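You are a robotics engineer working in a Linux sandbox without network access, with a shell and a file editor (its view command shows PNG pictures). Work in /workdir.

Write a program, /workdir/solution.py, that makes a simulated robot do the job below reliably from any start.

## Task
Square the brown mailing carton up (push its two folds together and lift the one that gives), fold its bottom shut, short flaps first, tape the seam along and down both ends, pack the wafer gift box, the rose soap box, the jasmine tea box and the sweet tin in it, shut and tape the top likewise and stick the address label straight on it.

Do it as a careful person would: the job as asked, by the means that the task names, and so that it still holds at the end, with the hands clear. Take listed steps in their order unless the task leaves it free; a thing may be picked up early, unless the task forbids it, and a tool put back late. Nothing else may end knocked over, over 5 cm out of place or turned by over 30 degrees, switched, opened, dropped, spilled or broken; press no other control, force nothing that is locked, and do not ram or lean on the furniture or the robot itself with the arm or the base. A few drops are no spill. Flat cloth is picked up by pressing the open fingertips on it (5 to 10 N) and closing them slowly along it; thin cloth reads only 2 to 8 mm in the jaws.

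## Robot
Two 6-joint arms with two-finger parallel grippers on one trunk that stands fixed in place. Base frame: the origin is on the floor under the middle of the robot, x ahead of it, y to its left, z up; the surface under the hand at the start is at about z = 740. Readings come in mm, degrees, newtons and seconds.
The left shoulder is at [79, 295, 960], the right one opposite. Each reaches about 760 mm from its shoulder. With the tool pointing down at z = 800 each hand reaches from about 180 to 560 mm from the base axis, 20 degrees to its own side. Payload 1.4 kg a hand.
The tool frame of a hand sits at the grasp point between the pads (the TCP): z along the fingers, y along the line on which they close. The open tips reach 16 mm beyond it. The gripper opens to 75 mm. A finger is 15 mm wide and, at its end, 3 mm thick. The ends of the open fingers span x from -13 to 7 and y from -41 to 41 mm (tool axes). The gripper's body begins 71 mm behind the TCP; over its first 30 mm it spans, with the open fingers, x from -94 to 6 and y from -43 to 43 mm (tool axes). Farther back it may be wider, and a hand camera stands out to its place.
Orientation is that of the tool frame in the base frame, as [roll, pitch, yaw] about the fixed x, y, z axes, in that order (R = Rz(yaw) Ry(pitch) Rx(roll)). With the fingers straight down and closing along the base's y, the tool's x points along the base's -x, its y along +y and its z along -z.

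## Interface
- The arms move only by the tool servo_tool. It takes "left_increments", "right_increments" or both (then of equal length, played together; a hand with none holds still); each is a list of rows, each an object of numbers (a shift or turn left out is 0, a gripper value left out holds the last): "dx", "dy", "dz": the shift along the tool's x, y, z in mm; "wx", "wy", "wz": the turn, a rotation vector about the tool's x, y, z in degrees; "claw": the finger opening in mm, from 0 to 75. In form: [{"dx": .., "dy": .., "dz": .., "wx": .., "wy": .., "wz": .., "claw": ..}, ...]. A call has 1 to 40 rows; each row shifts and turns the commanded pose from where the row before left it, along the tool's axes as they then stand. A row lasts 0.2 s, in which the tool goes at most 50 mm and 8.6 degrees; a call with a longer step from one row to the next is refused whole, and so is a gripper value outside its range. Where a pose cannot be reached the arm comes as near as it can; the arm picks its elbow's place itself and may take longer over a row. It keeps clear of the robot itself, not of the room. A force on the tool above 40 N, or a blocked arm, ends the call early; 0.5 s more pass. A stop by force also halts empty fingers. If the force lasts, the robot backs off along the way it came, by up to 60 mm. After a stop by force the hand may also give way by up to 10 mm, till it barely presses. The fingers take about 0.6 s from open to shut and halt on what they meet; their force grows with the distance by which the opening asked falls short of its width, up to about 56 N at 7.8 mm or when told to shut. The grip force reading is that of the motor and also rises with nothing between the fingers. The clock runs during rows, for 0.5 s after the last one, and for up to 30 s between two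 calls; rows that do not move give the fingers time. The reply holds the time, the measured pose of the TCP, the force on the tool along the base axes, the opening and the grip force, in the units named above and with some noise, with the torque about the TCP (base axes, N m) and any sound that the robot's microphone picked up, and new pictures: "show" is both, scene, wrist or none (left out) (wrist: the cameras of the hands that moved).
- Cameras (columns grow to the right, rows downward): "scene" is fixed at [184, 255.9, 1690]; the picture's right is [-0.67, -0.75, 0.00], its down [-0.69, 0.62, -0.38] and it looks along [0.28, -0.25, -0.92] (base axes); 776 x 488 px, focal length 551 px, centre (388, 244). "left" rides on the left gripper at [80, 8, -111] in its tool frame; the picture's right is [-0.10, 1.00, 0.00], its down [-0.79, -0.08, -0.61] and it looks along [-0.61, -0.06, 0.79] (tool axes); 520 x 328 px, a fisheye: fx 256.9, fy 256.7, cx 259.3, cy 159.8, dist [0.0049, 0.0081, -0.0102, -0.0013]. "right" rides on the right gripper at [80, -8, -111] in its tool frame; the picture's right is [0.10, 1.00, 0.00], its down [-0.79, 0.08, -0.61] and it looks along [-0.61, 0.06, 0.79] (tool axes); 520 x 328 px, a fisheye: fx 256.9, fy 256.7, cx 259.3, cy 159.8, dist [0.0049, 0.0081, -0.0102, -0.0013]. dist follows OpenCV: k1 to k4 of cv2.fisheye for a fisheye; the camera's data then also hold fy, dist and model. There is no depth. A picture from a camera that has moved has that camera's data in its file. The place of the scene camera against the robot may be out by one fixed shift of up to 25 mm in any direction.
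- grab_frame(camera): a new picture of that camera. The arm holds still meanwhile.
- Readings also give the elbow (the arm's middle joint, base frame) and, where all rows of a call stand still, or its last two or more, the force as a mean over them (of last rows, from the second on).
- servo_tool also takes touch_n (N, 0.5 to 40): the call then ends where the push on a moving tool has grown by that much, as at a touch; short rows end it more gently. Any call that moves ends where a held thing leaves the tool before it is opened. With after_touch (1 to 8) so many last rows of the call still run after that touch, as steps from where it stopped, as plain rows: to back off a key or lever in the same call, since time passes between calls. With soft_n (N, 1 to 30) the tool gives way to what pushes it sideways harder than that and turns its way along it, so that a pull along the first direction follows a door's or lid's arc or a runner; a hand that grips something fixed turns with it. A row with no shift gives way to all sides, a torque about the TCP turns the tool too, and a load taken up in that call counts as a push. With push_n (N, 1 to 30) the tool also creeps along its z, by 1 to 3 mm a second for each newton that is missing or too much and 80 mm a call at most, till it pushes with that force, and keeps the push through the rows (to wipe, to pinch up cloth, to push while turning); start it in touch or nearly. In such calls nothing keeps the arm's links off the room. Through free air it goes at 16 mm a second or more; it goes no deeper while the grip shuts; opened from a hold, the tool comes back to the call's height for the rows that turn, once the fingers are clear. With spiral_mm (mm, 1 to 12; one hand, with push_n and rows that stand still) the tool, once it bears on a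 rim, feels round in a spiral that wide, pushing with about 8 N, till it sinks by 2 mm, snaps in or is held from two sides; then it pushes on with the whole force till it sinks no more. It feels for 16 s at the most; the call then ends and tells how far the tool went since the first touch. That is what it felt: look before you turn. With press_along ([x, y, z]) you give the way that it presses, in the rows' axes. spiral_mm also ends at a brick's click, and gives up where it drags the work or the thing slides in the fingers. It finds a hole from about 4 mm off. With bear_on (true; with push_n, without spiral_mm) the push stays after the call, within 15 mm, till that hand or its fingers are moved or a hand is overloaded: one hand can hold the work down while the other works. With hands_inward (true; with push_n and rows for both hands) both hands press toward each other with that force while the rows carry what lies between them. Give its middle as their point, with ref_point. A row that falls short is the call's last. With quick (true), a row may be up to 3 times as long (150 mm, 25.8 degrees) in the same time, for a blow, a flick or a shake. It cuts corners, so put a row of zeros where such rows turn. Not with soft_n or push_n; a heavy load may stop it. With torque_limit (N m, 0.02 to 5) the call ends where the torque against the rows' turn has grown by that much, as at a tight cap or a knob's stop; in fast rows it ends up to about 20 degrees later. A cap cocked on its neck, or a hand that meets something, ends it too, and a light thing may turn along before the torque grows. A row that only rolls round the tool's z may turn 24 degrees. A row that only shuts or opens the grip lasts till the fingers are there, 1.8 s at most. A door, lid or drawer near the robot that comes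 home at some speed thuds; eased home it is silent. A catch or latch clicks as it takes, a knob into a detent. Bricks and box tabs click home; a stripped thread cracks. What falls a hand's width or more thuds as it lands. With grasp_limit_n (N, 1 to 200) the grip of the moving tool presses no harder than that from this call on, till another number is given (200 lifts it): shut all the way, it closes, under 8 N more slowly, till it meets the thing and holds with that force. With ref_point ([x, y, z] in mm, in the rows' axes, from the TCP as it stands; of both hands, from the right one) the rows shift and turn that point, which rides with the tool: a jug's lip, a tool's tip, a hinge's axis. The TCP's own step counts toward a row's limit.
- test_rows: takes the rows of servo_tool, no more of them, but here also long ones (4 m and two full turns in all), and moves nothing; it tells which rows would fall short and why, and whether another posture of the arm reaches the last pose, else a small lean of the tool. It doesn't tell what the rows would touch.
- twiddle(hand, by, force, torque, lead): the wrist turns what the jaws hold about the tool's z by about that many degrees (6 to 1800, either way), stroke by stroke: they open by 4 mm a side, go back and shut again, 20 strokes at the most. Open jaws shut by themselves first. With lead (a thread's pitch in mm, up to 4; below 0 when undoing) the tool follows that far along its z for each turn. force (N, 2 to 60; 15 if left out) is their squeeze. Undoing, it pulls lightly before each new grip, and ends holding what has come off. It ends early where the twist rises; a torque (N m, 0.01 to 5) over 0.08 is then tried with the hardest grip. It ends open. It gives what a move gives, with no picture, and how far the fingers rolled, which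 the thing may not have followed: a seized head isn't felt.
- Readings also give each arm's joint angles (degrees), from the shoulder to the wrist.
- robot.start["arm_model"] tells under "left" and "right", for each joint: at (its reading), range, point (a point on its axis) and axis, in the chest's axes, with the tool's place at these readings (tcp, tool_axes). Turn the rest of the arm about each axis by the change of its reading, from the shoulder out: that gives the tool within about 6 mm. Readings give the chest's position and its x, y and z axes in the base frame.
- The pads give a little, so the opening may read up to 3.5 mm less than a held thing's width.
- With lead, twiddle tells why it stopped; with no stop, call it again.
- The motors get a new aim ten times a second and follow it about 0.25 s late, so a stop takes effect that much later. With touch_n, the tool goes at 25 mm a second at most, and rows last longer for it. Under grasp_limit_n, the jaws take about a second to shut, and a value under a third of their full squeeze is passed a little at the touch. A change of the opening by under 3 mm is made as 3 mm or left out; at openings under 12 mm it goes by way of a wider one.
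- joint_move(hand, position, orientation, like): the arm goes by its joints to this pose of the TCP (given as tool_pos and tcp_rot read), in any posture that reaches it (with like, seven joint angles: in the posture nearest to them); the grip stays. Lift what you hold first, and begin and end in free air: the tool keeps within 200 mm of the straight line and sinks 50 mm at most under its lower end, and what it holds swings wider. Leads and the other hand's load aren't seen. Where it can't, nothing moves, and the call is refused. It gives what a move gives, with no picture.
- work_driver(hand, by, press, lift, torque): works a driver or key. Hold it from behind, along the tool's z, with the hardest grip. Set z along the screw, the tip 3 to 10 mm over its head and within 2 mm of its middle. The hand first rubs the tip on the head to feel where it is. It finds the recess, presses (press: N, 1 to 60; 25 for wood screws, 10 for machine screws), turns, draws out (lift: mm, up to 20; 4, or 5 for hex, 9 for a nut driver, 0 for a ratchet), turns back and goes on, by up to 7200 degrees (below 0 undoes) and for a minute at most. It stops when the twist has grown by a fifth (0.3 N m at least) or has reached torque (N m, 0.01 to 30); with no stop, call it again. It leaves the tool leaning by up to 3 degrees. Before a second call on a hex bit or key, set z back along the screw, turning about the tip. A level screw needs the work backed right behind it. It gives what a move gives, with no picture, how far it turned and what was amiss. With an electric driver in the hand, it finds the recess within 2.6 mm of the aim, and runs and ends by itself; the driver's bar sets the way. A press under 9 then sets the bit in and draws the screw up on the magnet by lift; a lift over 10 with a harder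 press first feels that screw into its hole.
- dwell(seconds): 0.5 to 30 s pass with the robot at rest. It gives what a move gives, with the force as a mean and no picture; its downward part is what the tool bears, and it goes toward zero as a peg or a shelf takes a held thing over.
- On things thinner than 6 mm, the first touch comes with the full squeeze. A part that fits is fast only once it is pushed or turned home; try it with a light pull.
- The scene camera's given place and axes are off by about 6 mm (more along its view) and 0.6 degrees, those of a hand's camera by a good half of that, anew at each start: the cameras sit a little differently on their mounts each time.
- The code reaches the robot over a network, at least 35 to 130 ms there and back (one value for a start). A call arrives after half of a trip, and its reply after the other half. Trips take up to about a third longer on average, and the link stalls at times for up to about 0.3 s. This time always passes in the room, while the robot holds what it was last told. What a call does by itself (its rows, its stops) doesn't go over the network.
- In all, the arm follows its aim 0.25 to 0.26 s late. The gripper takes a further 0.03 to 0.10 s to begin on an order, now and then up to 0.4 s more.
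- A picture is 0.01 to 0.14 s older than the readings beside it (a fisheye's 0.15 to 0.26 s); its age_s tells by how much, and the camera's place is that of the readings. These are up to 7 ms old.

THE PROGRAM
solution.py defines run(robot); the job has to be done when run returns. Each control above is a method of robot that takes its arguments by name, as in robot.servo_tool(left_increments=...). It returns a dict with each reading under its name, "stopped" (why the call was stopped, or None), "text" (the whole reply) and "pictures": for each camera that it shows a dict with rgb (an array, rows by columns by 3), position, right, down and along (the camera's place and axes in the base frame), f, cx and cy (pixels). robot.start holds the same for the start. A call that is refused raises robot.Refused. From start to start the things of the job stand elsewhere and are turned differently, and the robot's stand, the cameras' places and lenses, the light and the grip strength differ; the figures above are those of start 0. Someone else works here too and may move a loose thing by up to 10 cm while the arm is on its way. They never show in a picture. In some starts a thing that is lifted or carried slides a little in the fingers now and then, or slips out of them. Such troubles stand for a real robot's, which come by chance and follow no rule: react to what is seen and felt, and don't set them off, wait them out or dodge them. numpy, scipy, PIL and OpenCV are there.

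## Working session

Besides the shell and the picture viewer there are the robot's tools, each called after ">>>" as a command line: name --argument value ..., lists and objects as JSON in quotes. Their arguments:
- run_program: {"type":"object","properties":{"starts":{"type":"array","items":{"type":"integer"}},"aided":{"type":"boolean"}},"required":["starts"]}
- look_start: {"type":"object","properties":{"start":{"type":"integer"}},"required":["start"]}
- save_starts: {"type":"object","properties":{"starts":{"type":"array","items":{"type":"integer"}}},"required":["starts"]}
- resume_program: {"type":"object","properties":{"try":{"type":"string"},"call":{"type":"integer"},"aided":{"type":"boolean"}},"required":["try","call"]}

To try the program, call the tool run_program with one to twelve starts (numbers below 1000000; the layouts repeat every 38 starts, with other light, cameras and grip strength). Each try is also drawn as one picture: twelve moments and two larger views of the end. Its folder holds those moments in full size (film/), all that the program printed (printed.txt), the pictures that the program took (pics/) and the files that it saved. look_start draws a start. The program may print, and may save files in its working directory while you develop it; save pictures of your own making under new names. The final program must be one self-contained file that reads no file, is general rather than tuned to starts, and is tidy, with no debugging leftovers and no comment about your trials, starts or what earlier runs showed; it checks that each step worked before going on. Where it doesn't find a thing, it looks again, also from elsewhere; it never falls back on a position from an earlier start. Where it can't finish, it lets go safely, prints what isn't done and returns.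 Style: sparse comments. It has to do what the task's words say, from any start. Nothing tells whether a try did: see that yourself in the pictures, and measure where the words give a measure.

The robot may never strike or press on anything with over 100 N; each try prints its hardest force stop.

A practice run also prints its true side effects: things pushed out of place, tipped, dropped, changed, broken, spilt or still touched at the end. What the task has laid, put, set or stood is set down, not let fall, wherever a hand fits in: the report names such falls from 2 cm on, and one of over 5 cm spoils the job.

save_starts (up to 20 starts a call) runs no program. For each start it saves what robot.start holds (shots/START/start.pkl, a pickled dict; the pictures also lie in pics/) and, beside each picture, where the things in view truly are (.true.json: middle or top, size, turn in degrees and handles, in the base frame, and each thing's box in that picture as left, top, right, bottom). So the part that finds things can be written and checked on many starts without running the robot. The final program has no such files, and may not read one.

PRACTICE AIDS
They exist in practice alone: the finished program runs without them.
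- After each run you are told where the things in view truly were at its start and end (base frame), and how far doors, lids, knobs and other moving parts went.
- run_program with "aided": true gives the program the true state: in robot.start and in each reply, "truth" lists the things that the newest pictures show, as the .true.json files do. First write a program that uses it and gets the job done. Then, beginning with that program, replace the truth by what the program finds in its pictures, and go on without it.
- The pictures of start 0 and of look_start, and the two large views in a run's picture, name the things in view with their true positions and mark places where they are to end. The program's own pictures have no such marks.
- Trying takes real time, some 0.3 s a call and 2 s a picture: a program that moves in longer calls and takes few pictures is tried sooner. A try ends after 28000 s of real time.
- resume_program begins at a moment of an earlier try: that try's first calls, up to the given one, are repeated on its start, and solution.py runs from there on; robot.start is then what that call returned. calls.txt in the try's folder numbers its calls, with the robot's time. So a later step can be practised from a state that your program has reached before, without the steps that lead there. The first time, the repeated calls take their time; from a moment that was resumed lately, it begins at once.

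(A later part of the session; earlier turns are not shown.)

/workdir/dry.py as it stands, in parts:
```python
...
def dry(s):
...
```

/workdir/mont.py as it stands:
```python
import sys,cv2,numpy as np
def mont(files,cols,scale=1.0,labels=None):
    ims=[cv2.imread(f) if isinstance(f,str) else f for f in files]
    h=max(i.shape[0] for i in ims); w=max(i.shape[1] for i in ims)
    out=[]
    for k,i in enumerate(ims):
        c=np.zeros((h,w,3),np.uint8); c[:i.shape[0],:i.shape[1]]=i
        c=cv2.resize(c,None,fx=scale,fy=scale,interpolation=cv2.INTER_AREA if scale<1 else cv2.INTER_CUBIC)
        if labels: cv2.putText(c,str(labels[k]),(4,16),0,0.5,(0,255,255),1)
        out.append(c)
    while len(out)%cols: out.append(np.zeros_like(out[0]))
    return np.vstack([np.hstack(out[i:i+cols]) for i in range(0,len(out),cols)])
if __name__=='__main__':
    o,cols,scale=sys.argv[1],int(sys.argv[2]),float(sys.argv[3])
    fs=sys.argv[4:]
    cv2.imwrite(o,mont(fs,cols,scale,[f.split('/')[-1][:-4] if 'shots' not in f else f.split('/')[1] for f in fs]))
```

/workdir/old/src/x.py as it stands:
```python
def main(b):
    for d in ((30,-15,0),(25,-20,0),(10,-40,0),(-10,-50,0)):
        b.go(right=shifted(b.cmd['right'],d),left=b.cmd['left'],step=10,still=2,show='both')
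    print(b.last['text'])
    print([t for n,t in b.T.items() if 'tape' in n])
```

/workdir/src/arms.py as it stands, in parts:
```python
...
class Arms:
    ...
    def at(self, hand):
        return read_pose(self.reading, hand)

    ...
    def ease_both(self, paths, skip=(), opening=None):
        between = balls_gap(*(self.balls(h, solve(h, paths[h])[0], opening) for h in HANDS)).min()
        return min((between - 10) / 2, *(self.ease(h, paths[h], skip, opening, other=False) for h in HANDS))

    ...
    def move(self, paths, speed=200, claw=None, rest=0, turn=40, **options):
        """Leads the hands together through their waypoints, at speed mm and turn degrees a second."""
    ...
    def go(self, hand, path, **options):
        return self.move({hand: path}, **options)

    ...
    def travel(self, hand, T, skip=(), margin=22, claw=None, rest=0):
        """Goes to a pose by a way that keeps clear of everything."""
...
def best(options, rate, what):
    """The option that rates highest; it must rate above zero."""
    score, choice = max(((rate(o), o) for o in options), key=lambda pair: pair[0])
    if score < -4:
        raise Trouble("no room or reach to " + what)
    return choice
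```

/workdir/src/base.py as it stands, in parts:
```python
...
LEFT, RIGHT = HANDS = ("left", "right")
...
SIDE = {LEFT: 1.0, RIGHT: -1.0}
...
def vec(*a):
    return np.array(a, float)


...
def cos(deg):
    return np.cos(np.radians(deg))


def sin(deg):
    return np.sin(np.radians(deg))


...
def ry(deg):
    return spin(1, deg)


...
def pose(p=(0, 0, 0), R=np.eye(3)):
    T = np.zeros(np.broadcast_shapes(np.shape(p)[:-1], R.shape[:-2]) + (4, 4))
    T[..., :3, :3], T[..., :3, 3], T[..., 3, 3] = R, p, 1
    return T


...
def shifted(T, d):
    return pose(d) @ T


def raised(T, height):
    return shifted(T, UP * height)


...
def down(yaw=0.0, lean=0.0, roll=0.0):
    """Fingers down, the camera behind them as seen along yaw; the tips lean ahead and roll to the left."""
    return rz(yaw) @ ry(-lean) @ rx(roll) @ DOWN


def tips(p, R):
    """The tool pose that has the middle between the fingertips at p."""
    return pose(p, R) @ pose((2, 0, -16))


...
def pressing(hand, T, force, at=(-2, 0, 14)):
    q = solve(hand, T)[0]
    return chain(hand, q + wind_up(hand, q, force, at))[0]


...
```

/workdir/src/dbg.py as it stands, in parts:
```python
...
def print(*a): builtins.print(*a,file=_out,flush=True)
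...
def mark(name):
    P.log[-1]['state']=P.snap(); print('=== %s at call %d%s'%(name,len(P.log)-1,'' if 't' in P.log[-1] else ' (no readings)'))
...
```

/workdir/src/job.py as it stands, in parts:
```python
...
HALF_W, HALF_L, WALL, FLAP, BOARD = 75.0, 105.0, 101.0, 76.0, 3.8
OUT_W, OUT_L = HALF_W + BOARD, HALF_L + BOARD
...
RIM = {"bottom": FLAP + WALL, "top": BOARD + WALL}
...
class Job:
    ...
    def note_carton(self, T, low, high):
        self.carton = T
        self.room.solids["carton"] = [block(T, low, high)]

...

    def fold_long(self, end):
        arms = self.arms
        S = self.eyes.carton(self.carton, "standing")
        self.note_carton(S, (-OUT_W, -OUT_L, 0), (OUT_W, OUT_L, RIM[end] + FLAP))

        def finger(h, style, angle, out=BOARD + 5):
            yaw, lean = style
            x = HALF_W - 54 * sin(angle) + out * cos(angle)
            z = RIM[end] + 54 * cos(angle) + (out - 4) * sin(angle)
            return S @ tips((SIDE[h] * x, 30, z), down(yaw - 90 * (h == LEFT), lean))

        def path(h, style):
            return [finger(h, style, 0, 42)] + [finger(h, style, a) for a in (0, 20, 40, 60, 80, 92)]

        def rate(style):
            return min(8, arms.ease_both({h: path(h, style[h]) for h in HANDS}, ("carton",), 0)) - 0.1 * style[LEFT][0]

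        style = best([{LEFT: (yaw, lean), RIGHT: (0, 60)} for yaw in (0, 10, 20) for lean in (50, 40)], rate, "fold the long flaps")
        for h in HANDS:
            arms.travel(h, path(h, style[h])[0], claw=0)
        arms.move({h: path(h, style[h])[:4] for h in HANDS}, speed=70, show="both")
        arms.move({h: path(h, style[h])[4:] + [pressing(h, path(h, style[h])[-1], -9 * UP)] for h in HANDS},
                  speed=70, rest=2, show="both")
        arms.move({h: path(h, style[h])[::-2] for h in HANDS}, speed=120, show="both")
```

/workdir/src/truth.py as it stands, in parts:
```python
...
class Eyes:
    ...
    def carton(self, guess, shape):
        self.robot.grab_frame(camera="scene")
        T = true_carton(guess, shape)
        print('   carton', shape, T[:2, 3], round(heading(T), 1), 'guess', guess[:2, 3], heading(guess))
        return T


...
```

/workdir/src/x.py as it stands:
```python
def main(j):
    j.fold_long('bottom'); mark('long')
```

```bash
cd /workdir && cat xb.py dry.py dev.py crop.py show.py o.sh; ls runs | tail -5; ls runs/033*/ runs/033*/pics; ./o.sh 033 200
```

```text
import sys,pickle,glob,base64,os
src=''.join(open(f'src/{f}.py').read() for f in open('order.txt').read().split()+['dbg','x'])
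if len(sys.argv)>1:
    d=[x for x in sorted(glob.glob('runs/*')) if x.split('/')[1].startswith('%03d_'%int(sys.argv[1]))][0]; n=int(sys.argv[2])
    L=pickle.load(open(d+'/log.pkl','rb'))
    rd=[r for r in L[:n+1] if r and 'left_tool_pos' in r][-1]
    truth={t['name'].replace('brown mailing carton','c'):t for r in L[:n+1] if r and r.get('pictures') for t in r.get('truth') or []}
    st=dict(n=n,state=L[n]['state'],truth=truth,reading={k:v for k,v in rd.items() if k not in('pictures','state','truth')})
    src=src.replace('STATE=None','STATE=%r'%base64.b64encode(pickle.dumps(st)).decode()); print('resume',d,'t',rd['t'])
compile(src,'solution.py','exec')
open('solution.py','w').write(src)
import sys,pickle,io,json,numpy as np
from dev import truth0
src=open('solution.py').read().replace("_out=open('out.txt','w')","import io; _out=io.StringIO()").replace("pickle.dump(P.log,open('log.pkl','wb'))","pass")
src=src.replace('raise Trouble("the ','print("DRY the ')
src=src.replace('T = true_carton(guess, shape)','T = guess')
def dry(s):
    ns={}; exec(compile(src,'solution.py','exec'),ns)
    class Fake:
        Refused=type('Refused',(Exception,),{})
        def __init__(f):
            f.start=dict(pickle.load(open(f'shots/{s}/start.pkl','rb')),truth=list(truth0(s).values()))
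            if ns['STATE']: f.start=pickle.loads(ns['base64'].b64decode(ns['STATE']))['reading']
            f.o=dict(f.start,stopped=None,text='',pictures={}); f.T={h:ns['read_pose'](f.o,h) for h in('left','right')}
        def servo_tool(f,**k):
            for h in f.T:
                rows=k.get(h+'_increments',[])
                for r in rows:
                    d=[r['dx'],r['dy'],r['dz']]; w=[r['wx'],r['wy'],r['wz']]
                    assert np.linalg.norm(d)<=50 and np.linalg.norm(w)<=8.6,(d,w)
                    f.T[h]=f.T[h]@ns['pose'](d,ns['turned'](w))
                    if 'claw' in r: f.o[h+'_opening']=r['claw']
                if rows: n=len(rows)
                f.o[h+'_tool_pos']=f.T[h][:3,3]; f.o[h+'_tcp_rot']=ns['Rotation'].from_matrix(f.T[h][:3,:3]).as_euler('xyz',degrees=True)
            f.o['t']=round(f.o['t']+n*.2+.6,1)
            return dict(f.o)
        def grab_frame(f,**k): return dict(f.o)
        dwell=grab_frame
    ns['run'](Fake()); return ns['_out'].getvalue()
if __name__=='__main__':
    t=dry(int(sys.argv[1])).split('\n')
    print('\n'.join(l for l in t if not l.startswith('#'))); print([l for l in t if l.startswith('#')][-1:])
import pickle,json,glob,os,sys
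from mont import mont
for _f in open('/workdir/order.txt').read().split():
    exec(compile(open(f'/workdir/src/{_f}.py').read(),f'src/{_f}.py','exec'))
np.set_printoptions(precision=1,suppress=True,linewidth=170)
def box_edges(c,size,yaw):
    P=np.array([[x,y,z] for x in(-1,1) for y in(-1,1) for z in(-1,1)])*np.array(size)/2
    P=P@rz(yaw).T+c
    return [(P[i],P[j]) for i in range(8) for j in range(i) if bin(i^j).count('1')==1]
def draw(v,edges,scale=2,img=None,col=(255,0,255),T=None):
    if img is None: img=cv2.resize(v.rgb[...,::-1],None,fx=scale,fy=scale,interpolation=cv2.INTER_CUBIC)
    for a,b in edges:
        p=(v.project(np.linspace(a,b,12),T)+0.5)*scale-0.5
        cv2.polylines(img,[np.round(np.clip(p,-1e4,1e4)*16).astype(np.int32)],False,col,1,cv2.LINE_AA,4)
    return img
def truth0(s):
    T={}
    for c in ['scene','left','right']:
        for t in json.load(open(f'/workdir/shots/{s%38}/pics/000_{c}.true.json'))['things']: T[t['name']]=t
    return T
def load(run):
    return pickle.load(open(sorted(glob.glob(f'/workdir/runs/{int(run):03d}_*'))[0]+'/log.pkl','rb'))
def rectify(v,F,x0,x1,y0,y1,k=3,grid=20):
    xs=np.arange(x0,x1,1/k); ys=np.arange(y1,y0,-1/k)
    X,Y=np.meshgrid(xs,ys); p=v.project(apply(F,np.stack([X,Y,0*X],-1))).astype(np.float32)
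    im=cv2.remap(v.rgb[...,::-1].copy(),p[...,0],p[...,1],cv2.INTER_CUBIC)
    if grid:
        for x in range(int(np.ceil(x0/grid))*grid,x1,grid):
            for y in range(int(np.ceil(y0/grid))*grid,y1,grid): cv2.circle(im,(int((x-x0)*k),int((y1-y)*k)),1,(255,255,0),-1)
            cv2.putText(im,str(x),(int((x-x0)*k)-8,10),0,.35,(255,255,0))
        for y in range(int(np.ceil(y0/grid))*grid,y1,grid): cv2.putText(im,str(y),(0,int((y1-y)*k)+4),0,.35,(255,255,0))
    return im
import sys,glob,cv2
from mont import mont
# crop.py run cols scale name[:x0,y0,x1,y1]...
d=sorted(glob.glob(f'runs/{int(sys.argv[1]):03d}_*'))[0]
ims=[];L=[];box=None
for a in sys.argv[4:]:
    n,_,b=a.partition(':')
    if b: box=[int(x) for x in b.split(',')]
    for f in sorted(glob.glob(d+'/pics/*'+n+'*.png')):
        i=cv2.imread(f)
        if box: i=i[box[1]:box[3],box[0]:box[2]]
        ims.append(i);L.append(f.split('/')[-1][:-4])
m=mont(ims,int(sys.argv[2]),float(sys.argv[3]),L); print(m.shape); cv2.imwrite('v/a.png',m)
import sys,glob,cv2
from mont import mont
# show.py run cols scale idx...   (idx into the sorted picture list; negative ok)
d=sorted(glob.glob(f'runs/{int(sys.argv[1]):03d}_*'))[0]
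fs=sorted(glob.glob(d+'/pics/*.png'))
sel=[]
for a in sys.argv[4:]:
    if ':' in a:
        i,j=a.split(':'); sel+=fs[int(i) if i else None:int(j) if j else None]
    elif '_' in a: sel+=[f for f in fs if a in f.split('/')[-1]]
    else: sel.append(fs[int(a)])
ims=[]
for f in sel:
    i=cv2.imread(f)
    if 'scene' in f: i=i[80:408,170:690]
    ims.append(i)
cv2.imwrite('v/a.png',mont(ims,int(sys.argv[2]),float(sys.argv[3]),[f.split('/')[-1][:-4] for f in sel]))
cat /workdir/runs/$(printf %03d $1)_*/out.txt | grep -v "TEXT \['taken'\]" | sed 's/<module>.//; s/np.float64//g' | cut -c1-${2:-190}
029_start35
030_start35
031_start35
032_start35
033_start35
runs/033_start35/:
calls.txt
film
film.png
log.pkl
out.txt
pics
printed.txt
solution.py

runs/033_start35/pics:
057_left.json
057_left.png
057_right.json
057_right.png
057_scene.json
057_scene.png
058_scene.json
058_scene.png
061_left.json
061_left.png
061_right.json
061_right.png
061_scene.json
061_scene.png
062_left.json
062_left.png
062_right.json
062_right.png
062_scene.json
062_scene.png
063_left.json
063_left.png
063_right.json
063_right.png
063_scene.json
063_scene.png
    T bbf=0 btf=0 bw=178 fbf=0 ftf=0 lbf=0 ltf=0 lw=2 c inside [383   0 818] -94.0 ; red tape [ 411 -414  769] 6.0 0;
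#1 park/travel l t 2.2 [288 432 962] e [-2  2  2] F [ 1.4 -0.5  0.1] op 75.0
#2 park/travel r t 4.5 [ 293 -430  959] e [ 3  0 -1] F [ 1.3 -1.1 -0.1] op 75.0
    T bbf=0 btf=0 bw=178 lbf=0 c inside [383   0 818] -94.0 ; red tape [ 411 -414  769] 6.0 0;
   best get at the folds 0.7 {'left': (30, 16), 'right': (30, 16)} (5, 0.0s)
      ease left 7: spare 41 at 1 [-18  57  72  46 105 -14]; feeder 15 at [0 8]; other 999
      ease right 4: spare 30 at 2 [ 0 35 84 57 52  4]; gun 7 at [ 0 16]; other 999
#4 square_up/travel l t 7.7 [466 127 809] e [1 3 2] F [-3.2  0.7  0. ] op 7.6
#5 square_up/travel r t 9.8 [ 434 -294  810] e [-2 -2  1] F [-0.5  0.   1.3] op 23.2
#6 square_up l t 10.7 [468 125 772] e [3 1 2] F [-3.5  0.8  0.5] op 7.6
#6 square_up r t 10.7 [ 435 -294  773] e [-1 -2  1] F [ 1.4 -0.8  0.9] op 23.2
#7 square_up l t 12.1 [466 127 756] e [ 4 -1 10] F [-0.9  0.4  5.5] op 7.6
#7 square_up r t 12.1 [ 435 -294  759] e [1 0 8] F [-0.3 -0.7  5.4] op 23.2
#8 square_up l t 14.0 [465 106 758] e [ 4 13  5] F [1.3 2.6 3. ] op 7.6
#8 square_up r t 14.0 [ 437 -271  759] e [  1 -11   3] F [-1.2 -2.8  2.2] op 23.0
#9 square_up l t 16.8 [465 102 758] e [  8  61 -13] F [ 1.5 11.3  0.1] op 6.7
#9 square_up r t 16.8 [ 438 -246  834] e [  0 -53 -11] F [ -1.3 -12.2   3.3] op 22.4
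#10 square_up l t 19.3 [460  42 759] e [ 3 13 -7] F [-2.8  2.3 -0.5] op 7.6
#10 square_up r t 19.3 [ 443 -195  900] e [ 1 -8 -1] F [ 2.1 -1.6  1.3] op 23.2
    T bbf=0 btf=0 bw=88 ftf=0 lbf=0 ltf=0 lw=91 rbf=0 rtf=0 c [424 -70 746] -92.0 2; c inside [379 -70 822] -92.0 ;
#11 square_up r t 20.6 [ 443 -181  902] e [ 0 -5 -3] F [ 0.4 -3.1 -0.8] op 44.2
#12 square_up r t 22.0 [ 446 -160  887] e [ 8  7 23] F [-1.1 -0.5  5.8] op 44.5
    T btf=0 bw=70 fbf=0 ftf=0 lbf=0 ltf=1 lw=109 rbf=0 rtf=0 rw=109 c inside [380 -72 823] -92.0 ;
#13 square_up l t 23.7 [462  81 807] e [-1 -1 -2] F [ 2.8 -0.1 -1.3] op 7.6
#14 park/travel l t 26.6 [290 430 957] e [ 0  0 -3] F [3.1 1.  0.4] op 7.6
    T bbf=0 btf=0 bw=72 fbf=0 ftf=0 ltf=1 lw=107 rbf=0 rtf=0 rw=107 c inside [379 -70 818] -92.0 ;
#16 square_up r t 33.2 [451 -75 862] e [ 6 -2 28] F [-1.7 -3.1  8.6] op 44.2
    T bbf=0 btf=0 bw=45 fbf=0 ftf=0 lw=135 rbf=0 rtf=0 rw=135 c [424 -50 742] -93.0 0; c inside [379 -48 818] -93.0 ;
#17 square_up r t 36.2 [ 442 -184  938] e [-1 -1 -4] F [ 2.   1.  -1.2] op 44.2
    T bbf=0 btf=0 bw=90 fbf=0 ftf=0 lw=89 rbf=0 rtf=0 rw=89 c [424 -50 742] -93.0 0; c inside [379 -48 818] -93.0 ;
=== squared at call 17
#18 park/travel r t 38.3 [ 292 -430  960] e [2 0 0] F [ 2.3 -0.7  1. ] op 44.2
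    T bbf=0 bw=90 lbf=0 lw=89 rbf=0 rtf=0 rw=89 c [424 -50 742] -93.0 0; c inside [379 -48 818] -93.0 ; red tape [ 411 -414  769] 6.0 0;
   carton lying [423.9 -50.4] -3.0 guess [423. -73.] -4.0
   best stand the carton up 3.1 ('left', -45.0, 0) (18, 0.0s)
      ease left 3: spare 20 at 0 [-71  15 154 -60  70  65]; robot 6 at [ 0 18]; other 999
#20 stand_up/travel l t 44.7 [280 -55 929] e [  6 -12  30] F [-0.2 -0.9  6. ] op 44.5
#21 stand_up l t 46.0 [317 -59 932] e [  2 -14  33] F [-2.1  0.4  4.9] op 44.5
#22 stand_up l t 47.6 [320 -47 922] e [-1 -2  2] F [-0.8  0.3 -2. ] op 0.0
#23 stand_up l t 51.3 [491 -44 992] e [0 0 3] F [-4.9  3.3 -2.2] op 0.0
#24 stand_up l t 52.6 [491 -45 978] e [0 0 3] F [-0.1 -0.9  0.2] op 0.0
    T bbf=1 btf=0 bw=90 ftf=0 lbf=0 ltf=1 lw=89 rtf=0 rw=89 c [441 -49 742] -95.0 0; c inside [397 -46 818] -95.0 ;
#25 stand_up/grip l t 53.8 [490 -45 977] e [0 0 2] F [-2.6  1.2 -0.8] op 54.9
#26 stand_up l t 55.3 [ 489  -45 1013] e [ 0  0 -4] F [ 0.6 -0.2 -0.4] op 54.9
=== stood at call 26
    T bbf=1 btf=0 bw=90 lbf=0 ltf=1 lw=89 rbf=0 rtf=0 rw=89 c inside [397 -46 818] -95.0 ; red tape [ 411 -414  769] 6.0 0;
   carton standing [397. -46.] -5.0 guess [420. -70.] 20.0
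   best fold the short flaps 8.0 (35, 0) (8, 0.0s)
      ease left 27: spare 27 at 0 [-15  18  89  59 138  73]; robot 71 at [ 8 33]; other 999
   best fold the short flaps 8.0 (35, 0) (8, 0.0s)
      ease right 25: spare 25 at 0 [  1   7 102  62  40 -80]; robot 76 at [ 8 33]; other 999
#28 fold_short/travel r t 59.1 [ 383 -196  978] e [-1 -2  0] F [ 1.7 -1.4  1.5] op 30.2
#29 fold_short/travel l t 62.0 [412 101 980] e [ 2 -1  2] F [ 1.7 -0.2  0.2] op 30.0
#30 fold_short l t 64.5 [402  29 956] e [-1  2 -1] F [-2.8  0.7 -1.9] op 30.0
#30 fold_short r t 64.5 [ 390 -120  958] e [-1 -1  0] F [-2.3 -0.6 -0.9] op 30.2
    T bbf=1 btf=0 bw=90 fbf=1 lbf=0 ltf=1 lw=89 rbf=0 rtf=0 rw=89 c [441 -49 742] -95.0 0;
#31 fold_short l t 67.2 [405  14 919] e [  1 -11  31] F [-0.4  1.9 12.7] op 29.7
#31 fold_short r t 67.2 [ 394 -107  912] e [ 3  9 25] F [-1.4 -2.4 13.7] op 30.2
    T bbf=1 btf=0 bw=91 fbf=1 lbf=0 ltf=1 lw=88 rbf=0 rtf=0 rw=88 c [442 -49 742] -95.0 0;
#32 fold_short l t 69.8 [411 121 975] e [-1 -1 -3] F [2.9 0.  0.7] op 30.0
#32 fold_short r t 69.8 [ 383 -213  977] e [ 0  1 -1] F [-0.9  1.1 -0.5] op 30.2
    T bbf=1 btf=0 bw=91 lbf=0 ltf=1 lw=88 rbf=0 rtf=0 rw=88 c [442 -49 742] -95.0 0;
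=== short at call 32
    T bbf=1 btf=0 bw=91 lbf=0 ltf=1 lw=88 rbf=0 rtf=0 rw=88 c [442 -49 742] -95.0 0;
   carton standing [397. -46.] -5.0 guess [397. -46.] -5.0
   best fold the long flaps 6.4 (20, 40) (6, 0.0s)
      ease left 14: spare 14 at 0 [-29  43  48  57 117  37]; robot 61 at [ 0 33]; other 999
   best fold the long flaps 8.4 (0, 40) (6, 0.0s)
      ease right 30: spare 31 at 0 [ 63   9  97  56 126  62]; robot 60 at [ 0 28]; other 999
#34 fold_long/travel l t 71.9 [501 -13 984] e [0 1 2] F [-6.   2.7 -2.6] op 0.0
#35 fold_long/travel r t 76.0 [284  -5 984] e [1 1 3] F [ 0.  -1.9 -0.4] op 0.0
#36 fold_long l t 78.0 [444  -8 969] e [ 1  1 -4] F [ 2.4 -0.6  0.3] op 0.0
#36 fold_long r t 78.0 [340 -12 974] e [-1 -1  2] F [-0.7  2.3  0.2] op 0.0
    T bbf=1 btf=0 bw=91 fbf=1 lbf=0 ltf=1 lw=88 rbf=0 rtf=0 rw=88 c [442 -49 742] -95.0 0;
#37 fold_long l t 79.1 [435  -7 960] e [ 42 -26  72] F [ 1.1 -0.6  0.4] op 0.0
#37 fold_long r t 79.1 [355 -12 962] e [12 17 66] F [0.2 1.5 0.3] op 0.0
  TEXT ['left hand out of reach, approached as far as the arm can: row 2 (row 2: the arm would meet the other arm; short by 6.0 mm and 0.0 degrees)']
    T bbf=1 btf=0 bw=91 fbf=1 lbf=0 ltf=1 lw=88 rbf=0 rtf=0 rw=88 c [442 -49 742] -95.0 0;
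Traceback (most recent call last):
  File "solution.py", line 768, in run
    try: main(j)
         ~~~~^^^
  File "solution.py", line 793, in main
    j.stand_up(); mark('stood'); j.fold_short('bottom'); mark('short'); j.fold_long('bottom')
                                                                        ~~~~~~~~~~~^^^^^^^^^^
  File "solution.py", line 715, in fold_long
    arms.move({h: path(h, style[h])[4:] + [pressing(h, path(h, style[h])[-1], -9 * UP)] for h in HANDS},
    ~~~~~~~~~^^^^^^^^^^^^^^^^^^^^^^^^^^^^^^^^^^^^^^^^^^^^^^^^^^^^^^^^^^^^^^^^^^^^^^^^^^^^^^^^^^^^^^^^^^^
  File "solution.py", line 410, in move
    if not self.send({h: t[first:first + 41] for h, t in track.items()}, claw, options):
           ~~~~~~~~~^^^^^^^^^^^^^^^^^^^^^^^^^^^^^^^^^^^^^^^^^^^^^^^^^^^^^^^^^^^^^^^^^^^
  File "solution.py", line 431, in send
    raise Trouble(reply["stopped"] or "a pose was out of reach")
<run_path>.Trouble: a pose was out of reach

=== end at call 37
```

View /workdir/start0/pics/000_scene.png

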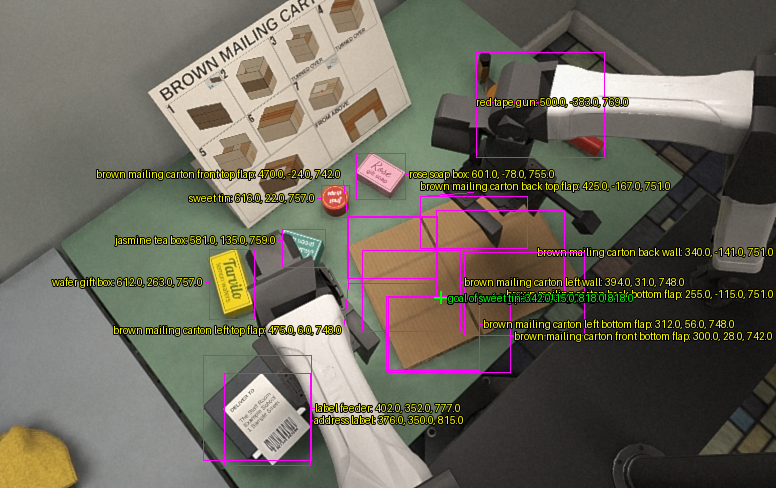

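```bash
cd /workdir && sed -i 's/printf %03d \$1/printf %03d $((10#$1))/' o.sh && ./o.sh 33 200; ./o.sh 32 200 | tail -42; python3 crop.py 33 2 1.5 058_scene:230,110,560,400 061_scene 062_scene 063_scene
```

```text
    T bbf=-9 bw=92 fbf=-1 ftf=0 lbf=82 ltf=1 lw=87 rbf=78 rw=87 c [335 -79 866] -73.0 90; c inside [408 -56 911] -73.0 ;
    T bbf=-9 bw=92 fbf=-1 ftf=0 lbf=82 ltf=1 lw=87 rbf=78 rw=87 c [335 -79 866] -73.0 90; c inside [408 -56 911] -73.0 ;
   carton standing [408.2 -58.4] 17.5 guess [427.9 -65.9] 22.131149863368947
   best fold the long flaps 4.0 {'left': (0, 50), 'right': (0, 60)} (6, 0.0s)
      ease left 35: spare 46 at 0 [-24  31  73  36 124  35]; robot 69 at [ 0 33]; other 999
      ease right 15: spare 34 at 0 [ 63 -23 140  13 128  27]; robot 30 at [ 6 24]; other 999
#43 fold_long/travel l t 83.7 [507  18 981] e [0 0 1] F [-0.8  1.   0.8] op 0.0
#44 fold_long/travel r t 85.7 [275 -71 978] e [ 2 -2  1] F [1.6 1.3 1.6] op 0.0
#45 fold_long l t 87.9 [468   8 984] e [28 10 13] F [5.7 1.7 3.4] op 0.0
#45 fold_long r t 87.9 [328 -64 947] e [-12 -16 -21] F [-4.6 -4.1 -0.4] op 0.0
    T bbf=14 btf=1 bw=90 fbf=5 ftf=0 lbf=82 ltf=1 lw=89 rbf=78 c [ 372 -106  866] -57.0 90; c inside [437 -64 911] -57.0 ;
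#46 fold_long l t 91.2 [484  12 980] e [ 98  -6 103] F [ 9.6  5.1 15.1] op 0.0
#46 fold_long r t 91.2 [354 -60 918] e [22 10 47] F [-10.4  -7.   16.8] op 0.0
    T bbf=22 bw=89 fbf=1 ftf=-13 lbf=83 ltf=1 lw=90 rbf=80 rw=90 c [ 403 -100  865] -56.0 90; c inside [466 -57 910] -56.0 ;
#47 fold_long l t 93.9 [506  18 980] e [0 0 1] F [-4.4  0.9 -1.1] op 0.0
#47 fold_long r t 93.9 [275 -67 979] e [2 2 1] F [ 1.7  0.3 -0.8] op 0.0
    T bbf=5 btf=0 bw=91 fbf=1 ftf=0 lbf=82 ltf=1 lw=88 rbf=78 c [ 367 -109  866] -57.0 90; c inside [431 -67 911] -57.0 ;
=== long at call 47
=== end at call 47
      ease left 8: spare 8 at 1 [-41  30  65  78  81 -56]; robot 70 at [ 1 33]; other 999
      ease right 16: spare 16 at 1 [21 22 77 70 91  6]; robot 73 at [ 5 33]; other 999
#28 fold_short/travel r t 57.9 [ 435 -180 1020] e [1 1 0] F [-0.7 -0.7 -0.8] op 70.3
#29 fold_short/travel l t 61.6 [ 353   22 1023] e [1 1 3] F [-1.9  4.4 -2.6] op 69.7
#30 fold_short l t 62.9 [355  22 979] e [-2  0  0] F [-2.6  1.3 -1.6] op 69.7
#30 fold_short r t 62.9 [ 439 -179  980] e [0 0 1] F [-4.  -1.5 -2.7] op 70.3
#31 fold_short l t 64.1 [357  19 980] e [ 1 -3  2] F [-0.1 -0.3  0.3] op 2.5
#31 fold_short r t 64.1 [ 439 -176  980] e [0 3 1] F [-1.2 -0.1 -0.1] op 2.8
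    T bbf=-8 bw=89 fbf=1 lbf=0 ltf=1 lw=90 rbf=0 rtf=0 rw=90 c [357 -94 868] -66.0 90; c inside [428 -63 912] -66.0 ;
#32 fold_short l t 65.6 [353  31 978] e [ 3 -6  0] F [ 0.7 -2.8  2.1] op 2.5
#32 fold_short r t 65.6 [ 410 -171  980] e [3 3 1] F [ 3.  -0.2  1.7] op 2.5
    T bbf=-8 bw=89 fbf=1 lbf=0 ltf=1 lw=90 rbf=0 rtf=0 rw=90 c [339 -81 866] -73.0 90; c inside [412 -59 911] -73.0 ;
=== pinched at call 32
#33 fold_short l t 66.9 [352  29 980] e [0 0 2] F [-2.2  2.2 -1.6] op 29.7
#33 fold_short r t 66.9 [ 407 -165  980] e [2 0 1] F [-0.9 -0.7 -0.2] op 29.7
    T bbf=-8 bw=89 fbf=1 lbf=0 ltf=1 lw=90 rbf=0 rtf=0 rw=90 c [339 -81 866] -73.0 90; c inside [412 -59 911] -73.0 ;
#34 fold_short l t 68.5 [359  11 982] e [-5 16 -2] F [-0.8  2.4  1.6] op 29.7
#34 fold_short r t 68.5 [ 401 -151  979] e [  4 -14  -1] F [ 0.1 -3.5 -0.5] op 29.7
    T bbf=-8 bw=91 fbf=1 lbf=7 ltf=1 lw=88 rbf=7 rtf=0 rw=88 c [338 -80 867] -73.0 90; c inside [411 -57 911] -73.0 ;
#35 fold_short l t 70.0 [362  -1 981] e [-9 30 -5] F [-0.4  3.8  1.8] op 30.0
#35 fold_short r t 70.0 [ 397 -140  977] e [ 10 -25  -1] F [ 2.8 -4.6  1.2] op 30.2
    T bbf=-8 bw=93 fbf=1 lbf=21 ltf=1 lw=86 rbf=23 rtf=0 rw=86 c [338 -80 866] -73.0 90; c inside [411 -57 911] -73.0 ;
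#36 fold_short l t 71.3 [364 -12 976] e [-4 19  2] F [1.9 1.1 4.9] op 29.7
#36 fold_short r t 71.3 [ 394 -132  972] e [ 12 -21   3] F [ 1.5 -4.2  2.2] op 30.0
    T bbf=-8 bw=93 fbf=0 lbf=41 ltf=1 lw=86 rbf=38 rtf=0 rw=86 c [338 -80 866] -73.0 90; c inside [411 -57 911] -73.0 ;
#37 fold_short l t 73.0 [366 -19 965] e [ 5  0 22] F [-0.1  2.8  6.4] op 30.0
#37 fold_short r t 73.0 [ 392 -121  958] e [ 9 -6 11] F [ 0.6 -1.5  4.5] op 29.7
    T bbf=-8 bw=93 fbf=0 lbf=58 ltf=1 lw=86 rbf=62 rtf=0 rw=86 c [338 -80 866] -73.0 90; c inside [411 -57 911] -73.0 ;
#38 fold_short l t 74.6 [368 -24 931] e [ 15 -19  22] F [ 2.3 -2.6  4.5] op 29.4
#38 fold_short r t 74.6 [ 390 -117  931] e [ 5  8 13] F [0.1 0.9 3.9] op 29.4
    T bbf=-9 bw=92 fbf=-1 ftf=1 lbf=104 ltf=1 lw=87 rbf=96 rw=87 c [337 -80 866] -73.0 90; c inside [411 -58 911] -73.0 ;
#39 fold_short l t 76.3 [361  -7 902] e [ 17 -21  18] F [ 1.3 -1.9  3.1] op 29.4
#39 fold_short r t 76.3 [ 390 -127  908] e [ 1 13 12] F [-0.1  2.3  3.8] op 29.4
    T bbf=-9 bw=92 fbf=-1 lbf=148 ltf=1 lw=87 rbf=127 rtf=0 rw=87 c [335 -81 866] -73.0 90; c inside [408 -58 911] -73.0 ;
#40 fold_short l t 77.8 [360  -6 902] e [ 22 -36  32] F [ 2.4 -5.6  7.9] op 29.1
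#40 fold_short r t 77.8 [ 393 -138  896] e [-2 18 14] F [-1.3  3.5  5. ] op 29.1
    T bw=92 fbf=-1 ftf=3 lbf=148 ltf=1 lw=87 rbf=147 rtf=0 rw=87 c [335 -81 866] -73.0 90; c inside [408 -58 911] -73.0 ;
#41 fold_short l t 80.3 [ 359  -14 1035] e [ 2  1 -3] F [ 3.  -3.2  2. ] op 29.7
#41 fold_short r t 80.3 [ 386 -126 1036] e [ 0  0 -2] F [-1.1  1.  -0.6] op 29.7
    T bbf=-9 bw=92 fbf=-1 ftf=0 lbf=82 ltf=1 lw=87 rbf=78 rw=87 c [335 -79 866] -73.0 90; c inside [408 -56 911] -73.0 ;
=== short at call 41
=== end at call 41
(870, 990, 3)
```

View /workdir/v/a.png

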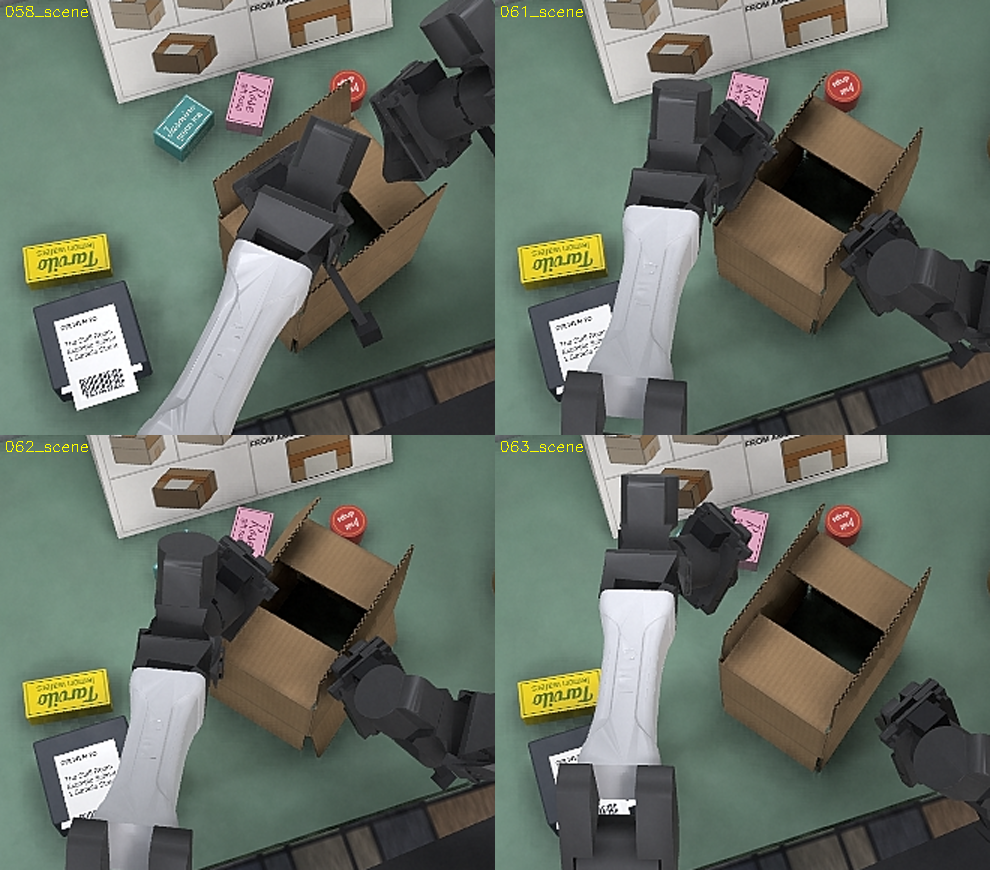

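```bash
cd /workdir && python3 - <<'E'
s=open('src/job.py').read()
i=s.index('    def fold_long')
s=s[:i]+'''    def fold_long(self, end):
        """Each hand folds one flap; the left one then spans the seam and holds both."""
        arms = self.arms
        S = self.eyes.carton(self.carton, "standing")
        self.note_carton(S, (-OUT_W, -OUT_L, 0), (OUT_W, OUT_L, RIM[end] + FLAP))

        def finger(h, lean, angle, opening=30, out=0, r=52):
            x = HALF_W - r * sin(angle) + BOARD * cos(angle) + out - opening / 2
            z = RIM[end] + r * cos(angle) + BOARD * sin(angle) + 6
            return S @ tips((SIDE[h] * x, SIDE[h] * 22, z), down(-90 * SIDE[h], lean))

        def folding(h, angle, force, opening=30):
            way = vec(-SIDE[h] * cos(angle), -SIDE[h] * 0.3 * cos(angle), -sin(angle))
            return pressing(h, finger(h, lean, angle, opening), force * (S[:3, :3] @ way))

        def path(h, lean):
            return [raised(finger(h, lean, 0, 0), 45)] + [finger(h, lean, a) for a in (0, 30, 60, 90)]

        lean = best((45, 50, 55), lambda l: min(6, arms.ease_both(
            {h: path(h, l) for h in HANDS}, ("carton",), 30)), "fold the long flaps")
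        for h in HANDS:
            arms.travel(h, path(h, lean)[0], claw=50)
        arms.move({h: finger(h, lean, 0, 0) for h in HANDS}, speed=100, show="both")
        arms.move({h: [finger(h, lean, 0), folding(h, 0, 2)] for h in HANDS}, claw=30, speed=40, show="scene")
        for a in (10, 30, 50):
            arms.move({h: folding(h, a, 6.5) for h in HANDS}, speed=50, rest=1, show="scene")
        arms.move({LEFT: folding(LEFT, 55, 6.5), RIGHT: [folding(RIGHT, 70, 6.5), folding(RIGHT, 90, 8)]}, speed=50, rest=1, show="both")
        arms.go(LEFT, folding(LEFT, 58, 6.5, 50), claw=50, speed=30)
        arms.go(LEFT, [folding(LEFT, 75, 7, 50), folding(LEFT, 90, 16, 50)], speed=60, rest=1, show="both")
        arms.go(RIGHT, [finger(RIGHT, lean, 90), shifted(finger(RIGHT, lean, 90), S[:3, :3] @ vec(0, -80, 60))], speed=120, show="both")
'''
open('src/job.py','w').write(s)
open('src/x.py','w').write('''def main(j):
    arms=j.arms
    arms.move(dict(arms.aim),rest=30)
    arms.move({h:[arms.at(h),raised(arms.at(h),25),shifted(pose(arms.at(h)[:3,3],j.spot[:3,:3]@down(0,30,-SIDE[h]*20)),j.spot[:3,:3]@vec(0,-15*SIDE[h],130))] for h in HANDS},speed=120,show='scene')
    mark('short')
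    j.fold_long('bottom'); mark('long')
''')
E
python3 xb.py 32 40 && python3 dry.py 35
```

```text
resume runs/032_start35 t 77.8
=== short at call 42
   carton standing [427.9 -65.9] 22.1 guess [427.9 -65.9] 22.131149863368947
   best fold the long flaps -6.5 45 (3, 0.0s)
      ease left 25: spare 25 at 0 [-29  32  58  50 116  29]; robot 69 at [ 0 33]; other 999
      ease right -6: spare -6 at 0 [ 15  20  72  93  45 -99]; robot 66 at [ 4 33]; other 999
Traceback (most recent call last):
  File "solution.py", line 804, in run
    try: main(j)
         ~~~~^^^
  File "solution.py", line 831, in main
    j.fold_long('bottom'); mark('long')
    ~~~~~~~~~~~^^^^^^^^^^
  File "solution.py", line 742, in fold_long
    lean = best((45, 50, 55), lambda l: min(6, arms.ease_both(
  File "solution.py", line 825, in best
    return _best([ch],rate,what)
  File "solution.py", line 480, in best
    raise Trouble("no room or reach to " + what)
Trouble: no room or reach to fold the long flaps

=== end at call 43

['#42 <module>/dry r t 88.0 [ 422  -87 1212] e [42 16 29] F [-1.3  3.5  5. ] op 29.1']
```

```bash
cd /workdir && python3 - <<'E'
s=open('src/job.py').read()
s=s.replace("down(-90 * SIDE[h], lean))","ry(-15 * (h == RIGHT)) @ down(-90 * SIDE[h], lean))")
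open('src/job.py','w').write(s)
E
python3 xb.py 32 40 && python3 -c "
from dry import *
print(dry(35))" | cut -c1-170; tail -5 runs/032*/calls.txt | cut -c1-200
```

```text
resume runs/032_start35 t 77.8
#41 <module>/dry l t 85.4 [ 361  -25 1076] e [  4 -10  38] F [ 2.4 -5.6  7.9] op 29.1
#41 <module>/dry r t 85.4 [ 384 -118 1053] e [-2  7 15] F [-1.3  3.5  5. ] op 29.1
#42 <module>/dry l t 88.0 [ 364  -41 1189] e [ -1  -1 -17] F [ 2.4 -5.6  7.9] op 29.1
#42 <module>/dry r t 88.0 [ 422  -87 1212] e [42 16 29] F [-1.3  3.5  5. ] op 29.1
=== short at call 42
   carton standing [427.9 -65.9] 22.1 guess [427.9 -65.9] 22.131149863368947
   best fold the long flaps 6.0 50 (3, 0.0s)
      ease left 36: spare 39 at 0 [-28  27  69  40 119  27]; robot 71 at [ 0 33]; other 999
      ease right 9: spare 9 at 0 [  11    9   90   77   38 -106]; robot 73 at [ 4 33]; other 999
#44 fold_long/travel l t 91.0 [ 491  -13 1079] e [  4 -10  50] F [ 2.4 -5.6  7.9] op 50.0
#45 fold_long/travel r t 94.2 [ 364 -122 1043] e [-2  8 15] F [-1.3  3.5  5. ] op 50.0
#46 dry/fold_long l t 95.4 [ 496  -20 1034] e [  9 -17  51] F [ 2.4 -5.6  7.9] op 50.0
#46 dry/fold_long r t 95.4 [ 364 -119  998] e [-2 11 15] F [-1.3  3.5  5. ] op 50.0
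#47 dry/fold_long l t 96.8 [ 471  -34 1033] e [  9 -17  50] F [ 2.4 -5.6  7.9] op 30.0
#47 dry/fold_long r t 96.8 [ 387 -109 1003] e [-2 10 16] F [-1.3  3.5  5. ] op 30.0
#48 dry/fold_long l t 98.6 [ 435  -52 1023] e [ 10 -19  49] F [ 2.4 -5.6  7.9] op 30.0
#48 dry/fold_long r t 98.6 [ 414  -98 1010] e [-2 10 16] F [-1.3  3.5  5. ] op 30.0
#49 dry/fold_long l t 100.0 [ 419  -52 1003] e [ 12 -22  47] F [ 2.4 -5.6  7.9] op 30.0
#49 dry/fold_long r t 100.0 [425 -96 994] e [-2 11 17] F [-1.3  3.5  5. ] op 30.0
#50 dry/fold_long l t 101.4 [411 -50 980] e [ 14 -25  45] F [ 2.4 -5.6  7.9] op 30.0
#50 dry/fold_long r t 101.4 [431 -95 973] e [-2 13 17] F [-1.3  3.5  5. ] op 30.0
#51 dry/fold_long l t 103.6 [411 -49 974] e [ 15 -26  45] F [ 2.4 -5.6  7.9] op 30.0
#51 dry/fold_long r t 103.6 [ 419 -102  920] e [-2 16 16] F [-1.3  3.5  5. ] op 30.0
#52 dry/fold_long l t 104.6 [401 -51 971] e [ 15 -27  44] F [ 2.4 -5.6  7.9] op 50.0
#53 dry/fold_long l t 107.2 [379 -16 880] e [ 24 -40  35] F [ 2.4 -5.6  7.9] op 50.0
#54 dry/fold_long r t 109.2 [ 472 -167 1006] e [10 10 11] F [-1.3  3.5  5. ] op 30.0
=== long at call 54
=== end at call 54

37 73.0 s servo_tool
38 74.6 s servo_tool
39 76.3 s servo_tool
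40 77.8 s servo_tool
41 80.3 s servo_tool
```

```bash
cd /workdir && sed -i 's/arms.move(dict(arms.aim),rest=30)/arms.move(dict(arms.sent),rest=30)/' src/x.py && python3 xb.py 32 40 && python3 dry.py 35 | tail -4
```

```text
resume runs/032_start35 t 77.8
=== long at call 54
=== end at call 54

['#54 dry/fold_long r t 108.0 [ 472 -167 1006] e [10 10 11] F [-1.3  3.5  5. ] op 30.0']
```

>>> resume_program --try "032_start35" --call 40 --aided true

```text
start 35: the program ran to its end; ended at 109 s after 14 calls; force stops 0; side effects: parcel back bottom is still touched; picture: runs/034_start35/film.png
truly, at the start (base frame, mm): wafer gift box middle [528.0, 251.0, 757.0], turned 78.0 degrees; brown mailing carton inside top [383.0, 0.0, 818.0], turned -94.0 degrees; rose soap box middle [658.0, -63.0, 755.0], turned 145.0 degrees; jasmine tea box middle [656.0, 37.0, 759.0], turned -59.0 degrees; sweet tin middle [623.0, -199.0, 757.0], turned 97.0 degrees; address label middle [377.0, 256.0, 815.0], turned -94.0 degrees; brown mailing carton back bottom flap middle [328.0, -146.0, 751.0], turned to 0.0 degrees (shut 90.0, open 0.0); brown mailing carton back wall middle [416.0, -153.0, 751.0], turned to 178.0 degrees (shut 90.0, open 0.0); brown mailing carton front bottom flap middle [339.0, 3.0, 742.0], turned to 0.0 degrees (shut 90.0, open 0.0); brown mailing carton left bottom flap middle [345.0, 33.0, 748.0], turned to 0.0 degrees (shut 90.0, open 0.0); brown mailing carton left wall middle [430.0, 27.0, 748.0], turned to 2.0 degrees (shut 90.0, open 0.0); label feeder middle [403.0, 254.0, 777.0], turned -94.0 degrees; brown mailing carton back top flap middle [505.0, -160.0, 751.0], turned to 0.0 degrees (shut 90.0, open 0.0);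 brown mailing carton front top flap middle [516.0, -10.0, 742.0], turned to 0.0 degrees (shut 90.0, open 0.0); brown mailing carton left top flap middle [515.0, 20.0, 748.0], turned to 0.0 degrees (shut 90.0, open 0.0); red tape gun middle [411.0, -414.0, 769.0], turned 6.0 degrees
truly, at the end (base frame, mm): brown mailing carton middle [316.0, -96.0, 866.0], turned -65.0 degrees; wafer gift box middle [528.0, 251.0, 757.0], turned 78.0 degrees; brown mailing carton inside top [386.0, -64.0, 911.0], turned -65.0 degrees; rose soap box middle [658.0, -63.0, 755.0], turned 145.0 degrees; jasmine tea box middle [656.0, 37.0, 759.0], turned -59.0 degrees; sweet tin middle [623.0, -199.0, 757.0], turned 97.0 degrees; address label middle [377.0, 256.0, 815.0], turned -94.0 degrees; brown mailing carton back bottom flap middle [450.0, -42.0, 954.0], turned to 12.8 degrees (shut 90.0, open 0.0); brown mailing carton left bottom flap middle [357.0, -5.0, 913.0], turned to 90.0 degrees (shut 90.0, open 0.0); brown mailing carton right bottom flap middle [417.0, -129.0, 913.0], turned to 89.7 degrees (shut 90.0, open 0.0); brown mailing carton back wall middle [458.0, -38.0, 866.0], turned to 92.6 degrees (shut 90.0, open 0.0); brown mailing carton front bottom flap middle [343.0, -84.0, 941.0], turned to 51.4 degrees (shut 90.0, open 0.0); brown mailing carton left wall middle [343.0, 30.0, 866.0], turned to 87.4 degrees (shut 90.0, open 0.0); brown mailing carton right wall middle [431.0, -164.0, 866.0], turned to 87.4 degrees (shut 90.0, open 0.0); brown mailing carton back top flap middle [456.0, -39.0, 778.0], turned to 2.8 degrees (shut 90.0, open 0.0); brown mailing carton left top flap middle [343.0, 29.0, 781.0], turned to 1.2 degrees (shut 90.0, open 0.0)
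truly, parts that move: brown mailing carton back bottom flap turns from 90 (shut) to 0 (open) degrees: 0 at the start, -9 to 17.4 on the way, 12.8 at the end; brown mailing carton back wall turns from 90 (shut) to 0 (open) degrees: 178 at the start, 89.1 to 178 on the way, 92.6 at the end; brown mailing carton front bottom flap turns from 90 (shut) to 0 (open) degrees: 0 at the start, -1.4 to 90.3 on the way, 51.4 at the end; brown mailing carton left bottom flap turns from 90 (shut) to 0 (open) degrees: 0 at the start, 0 to 148.7 on the way, 90 at the end; brown mailing carton left wall turns from 90 (shut) to 0 (open) degrees: 2 at the start, 2 to 90.9 on the way, 87.4 at the end; brown mailing carton back top flap turns from 90 (shut) to 0 (open) degrees: 0 at the start, -2.1 to 2.8 on the way, 2.8 at the end; brown mailing carton front top flap turns from 90 (shut) to 0 (open) degrees: 0 at the start, 0 to 3.6 on the way, 1.9 at the end; brown mailing carton left top flap turns from 90 (shut) to 0 (open) degrees: 0 at the start, 0 to 1.3 on the way, 1.2 at the end
```

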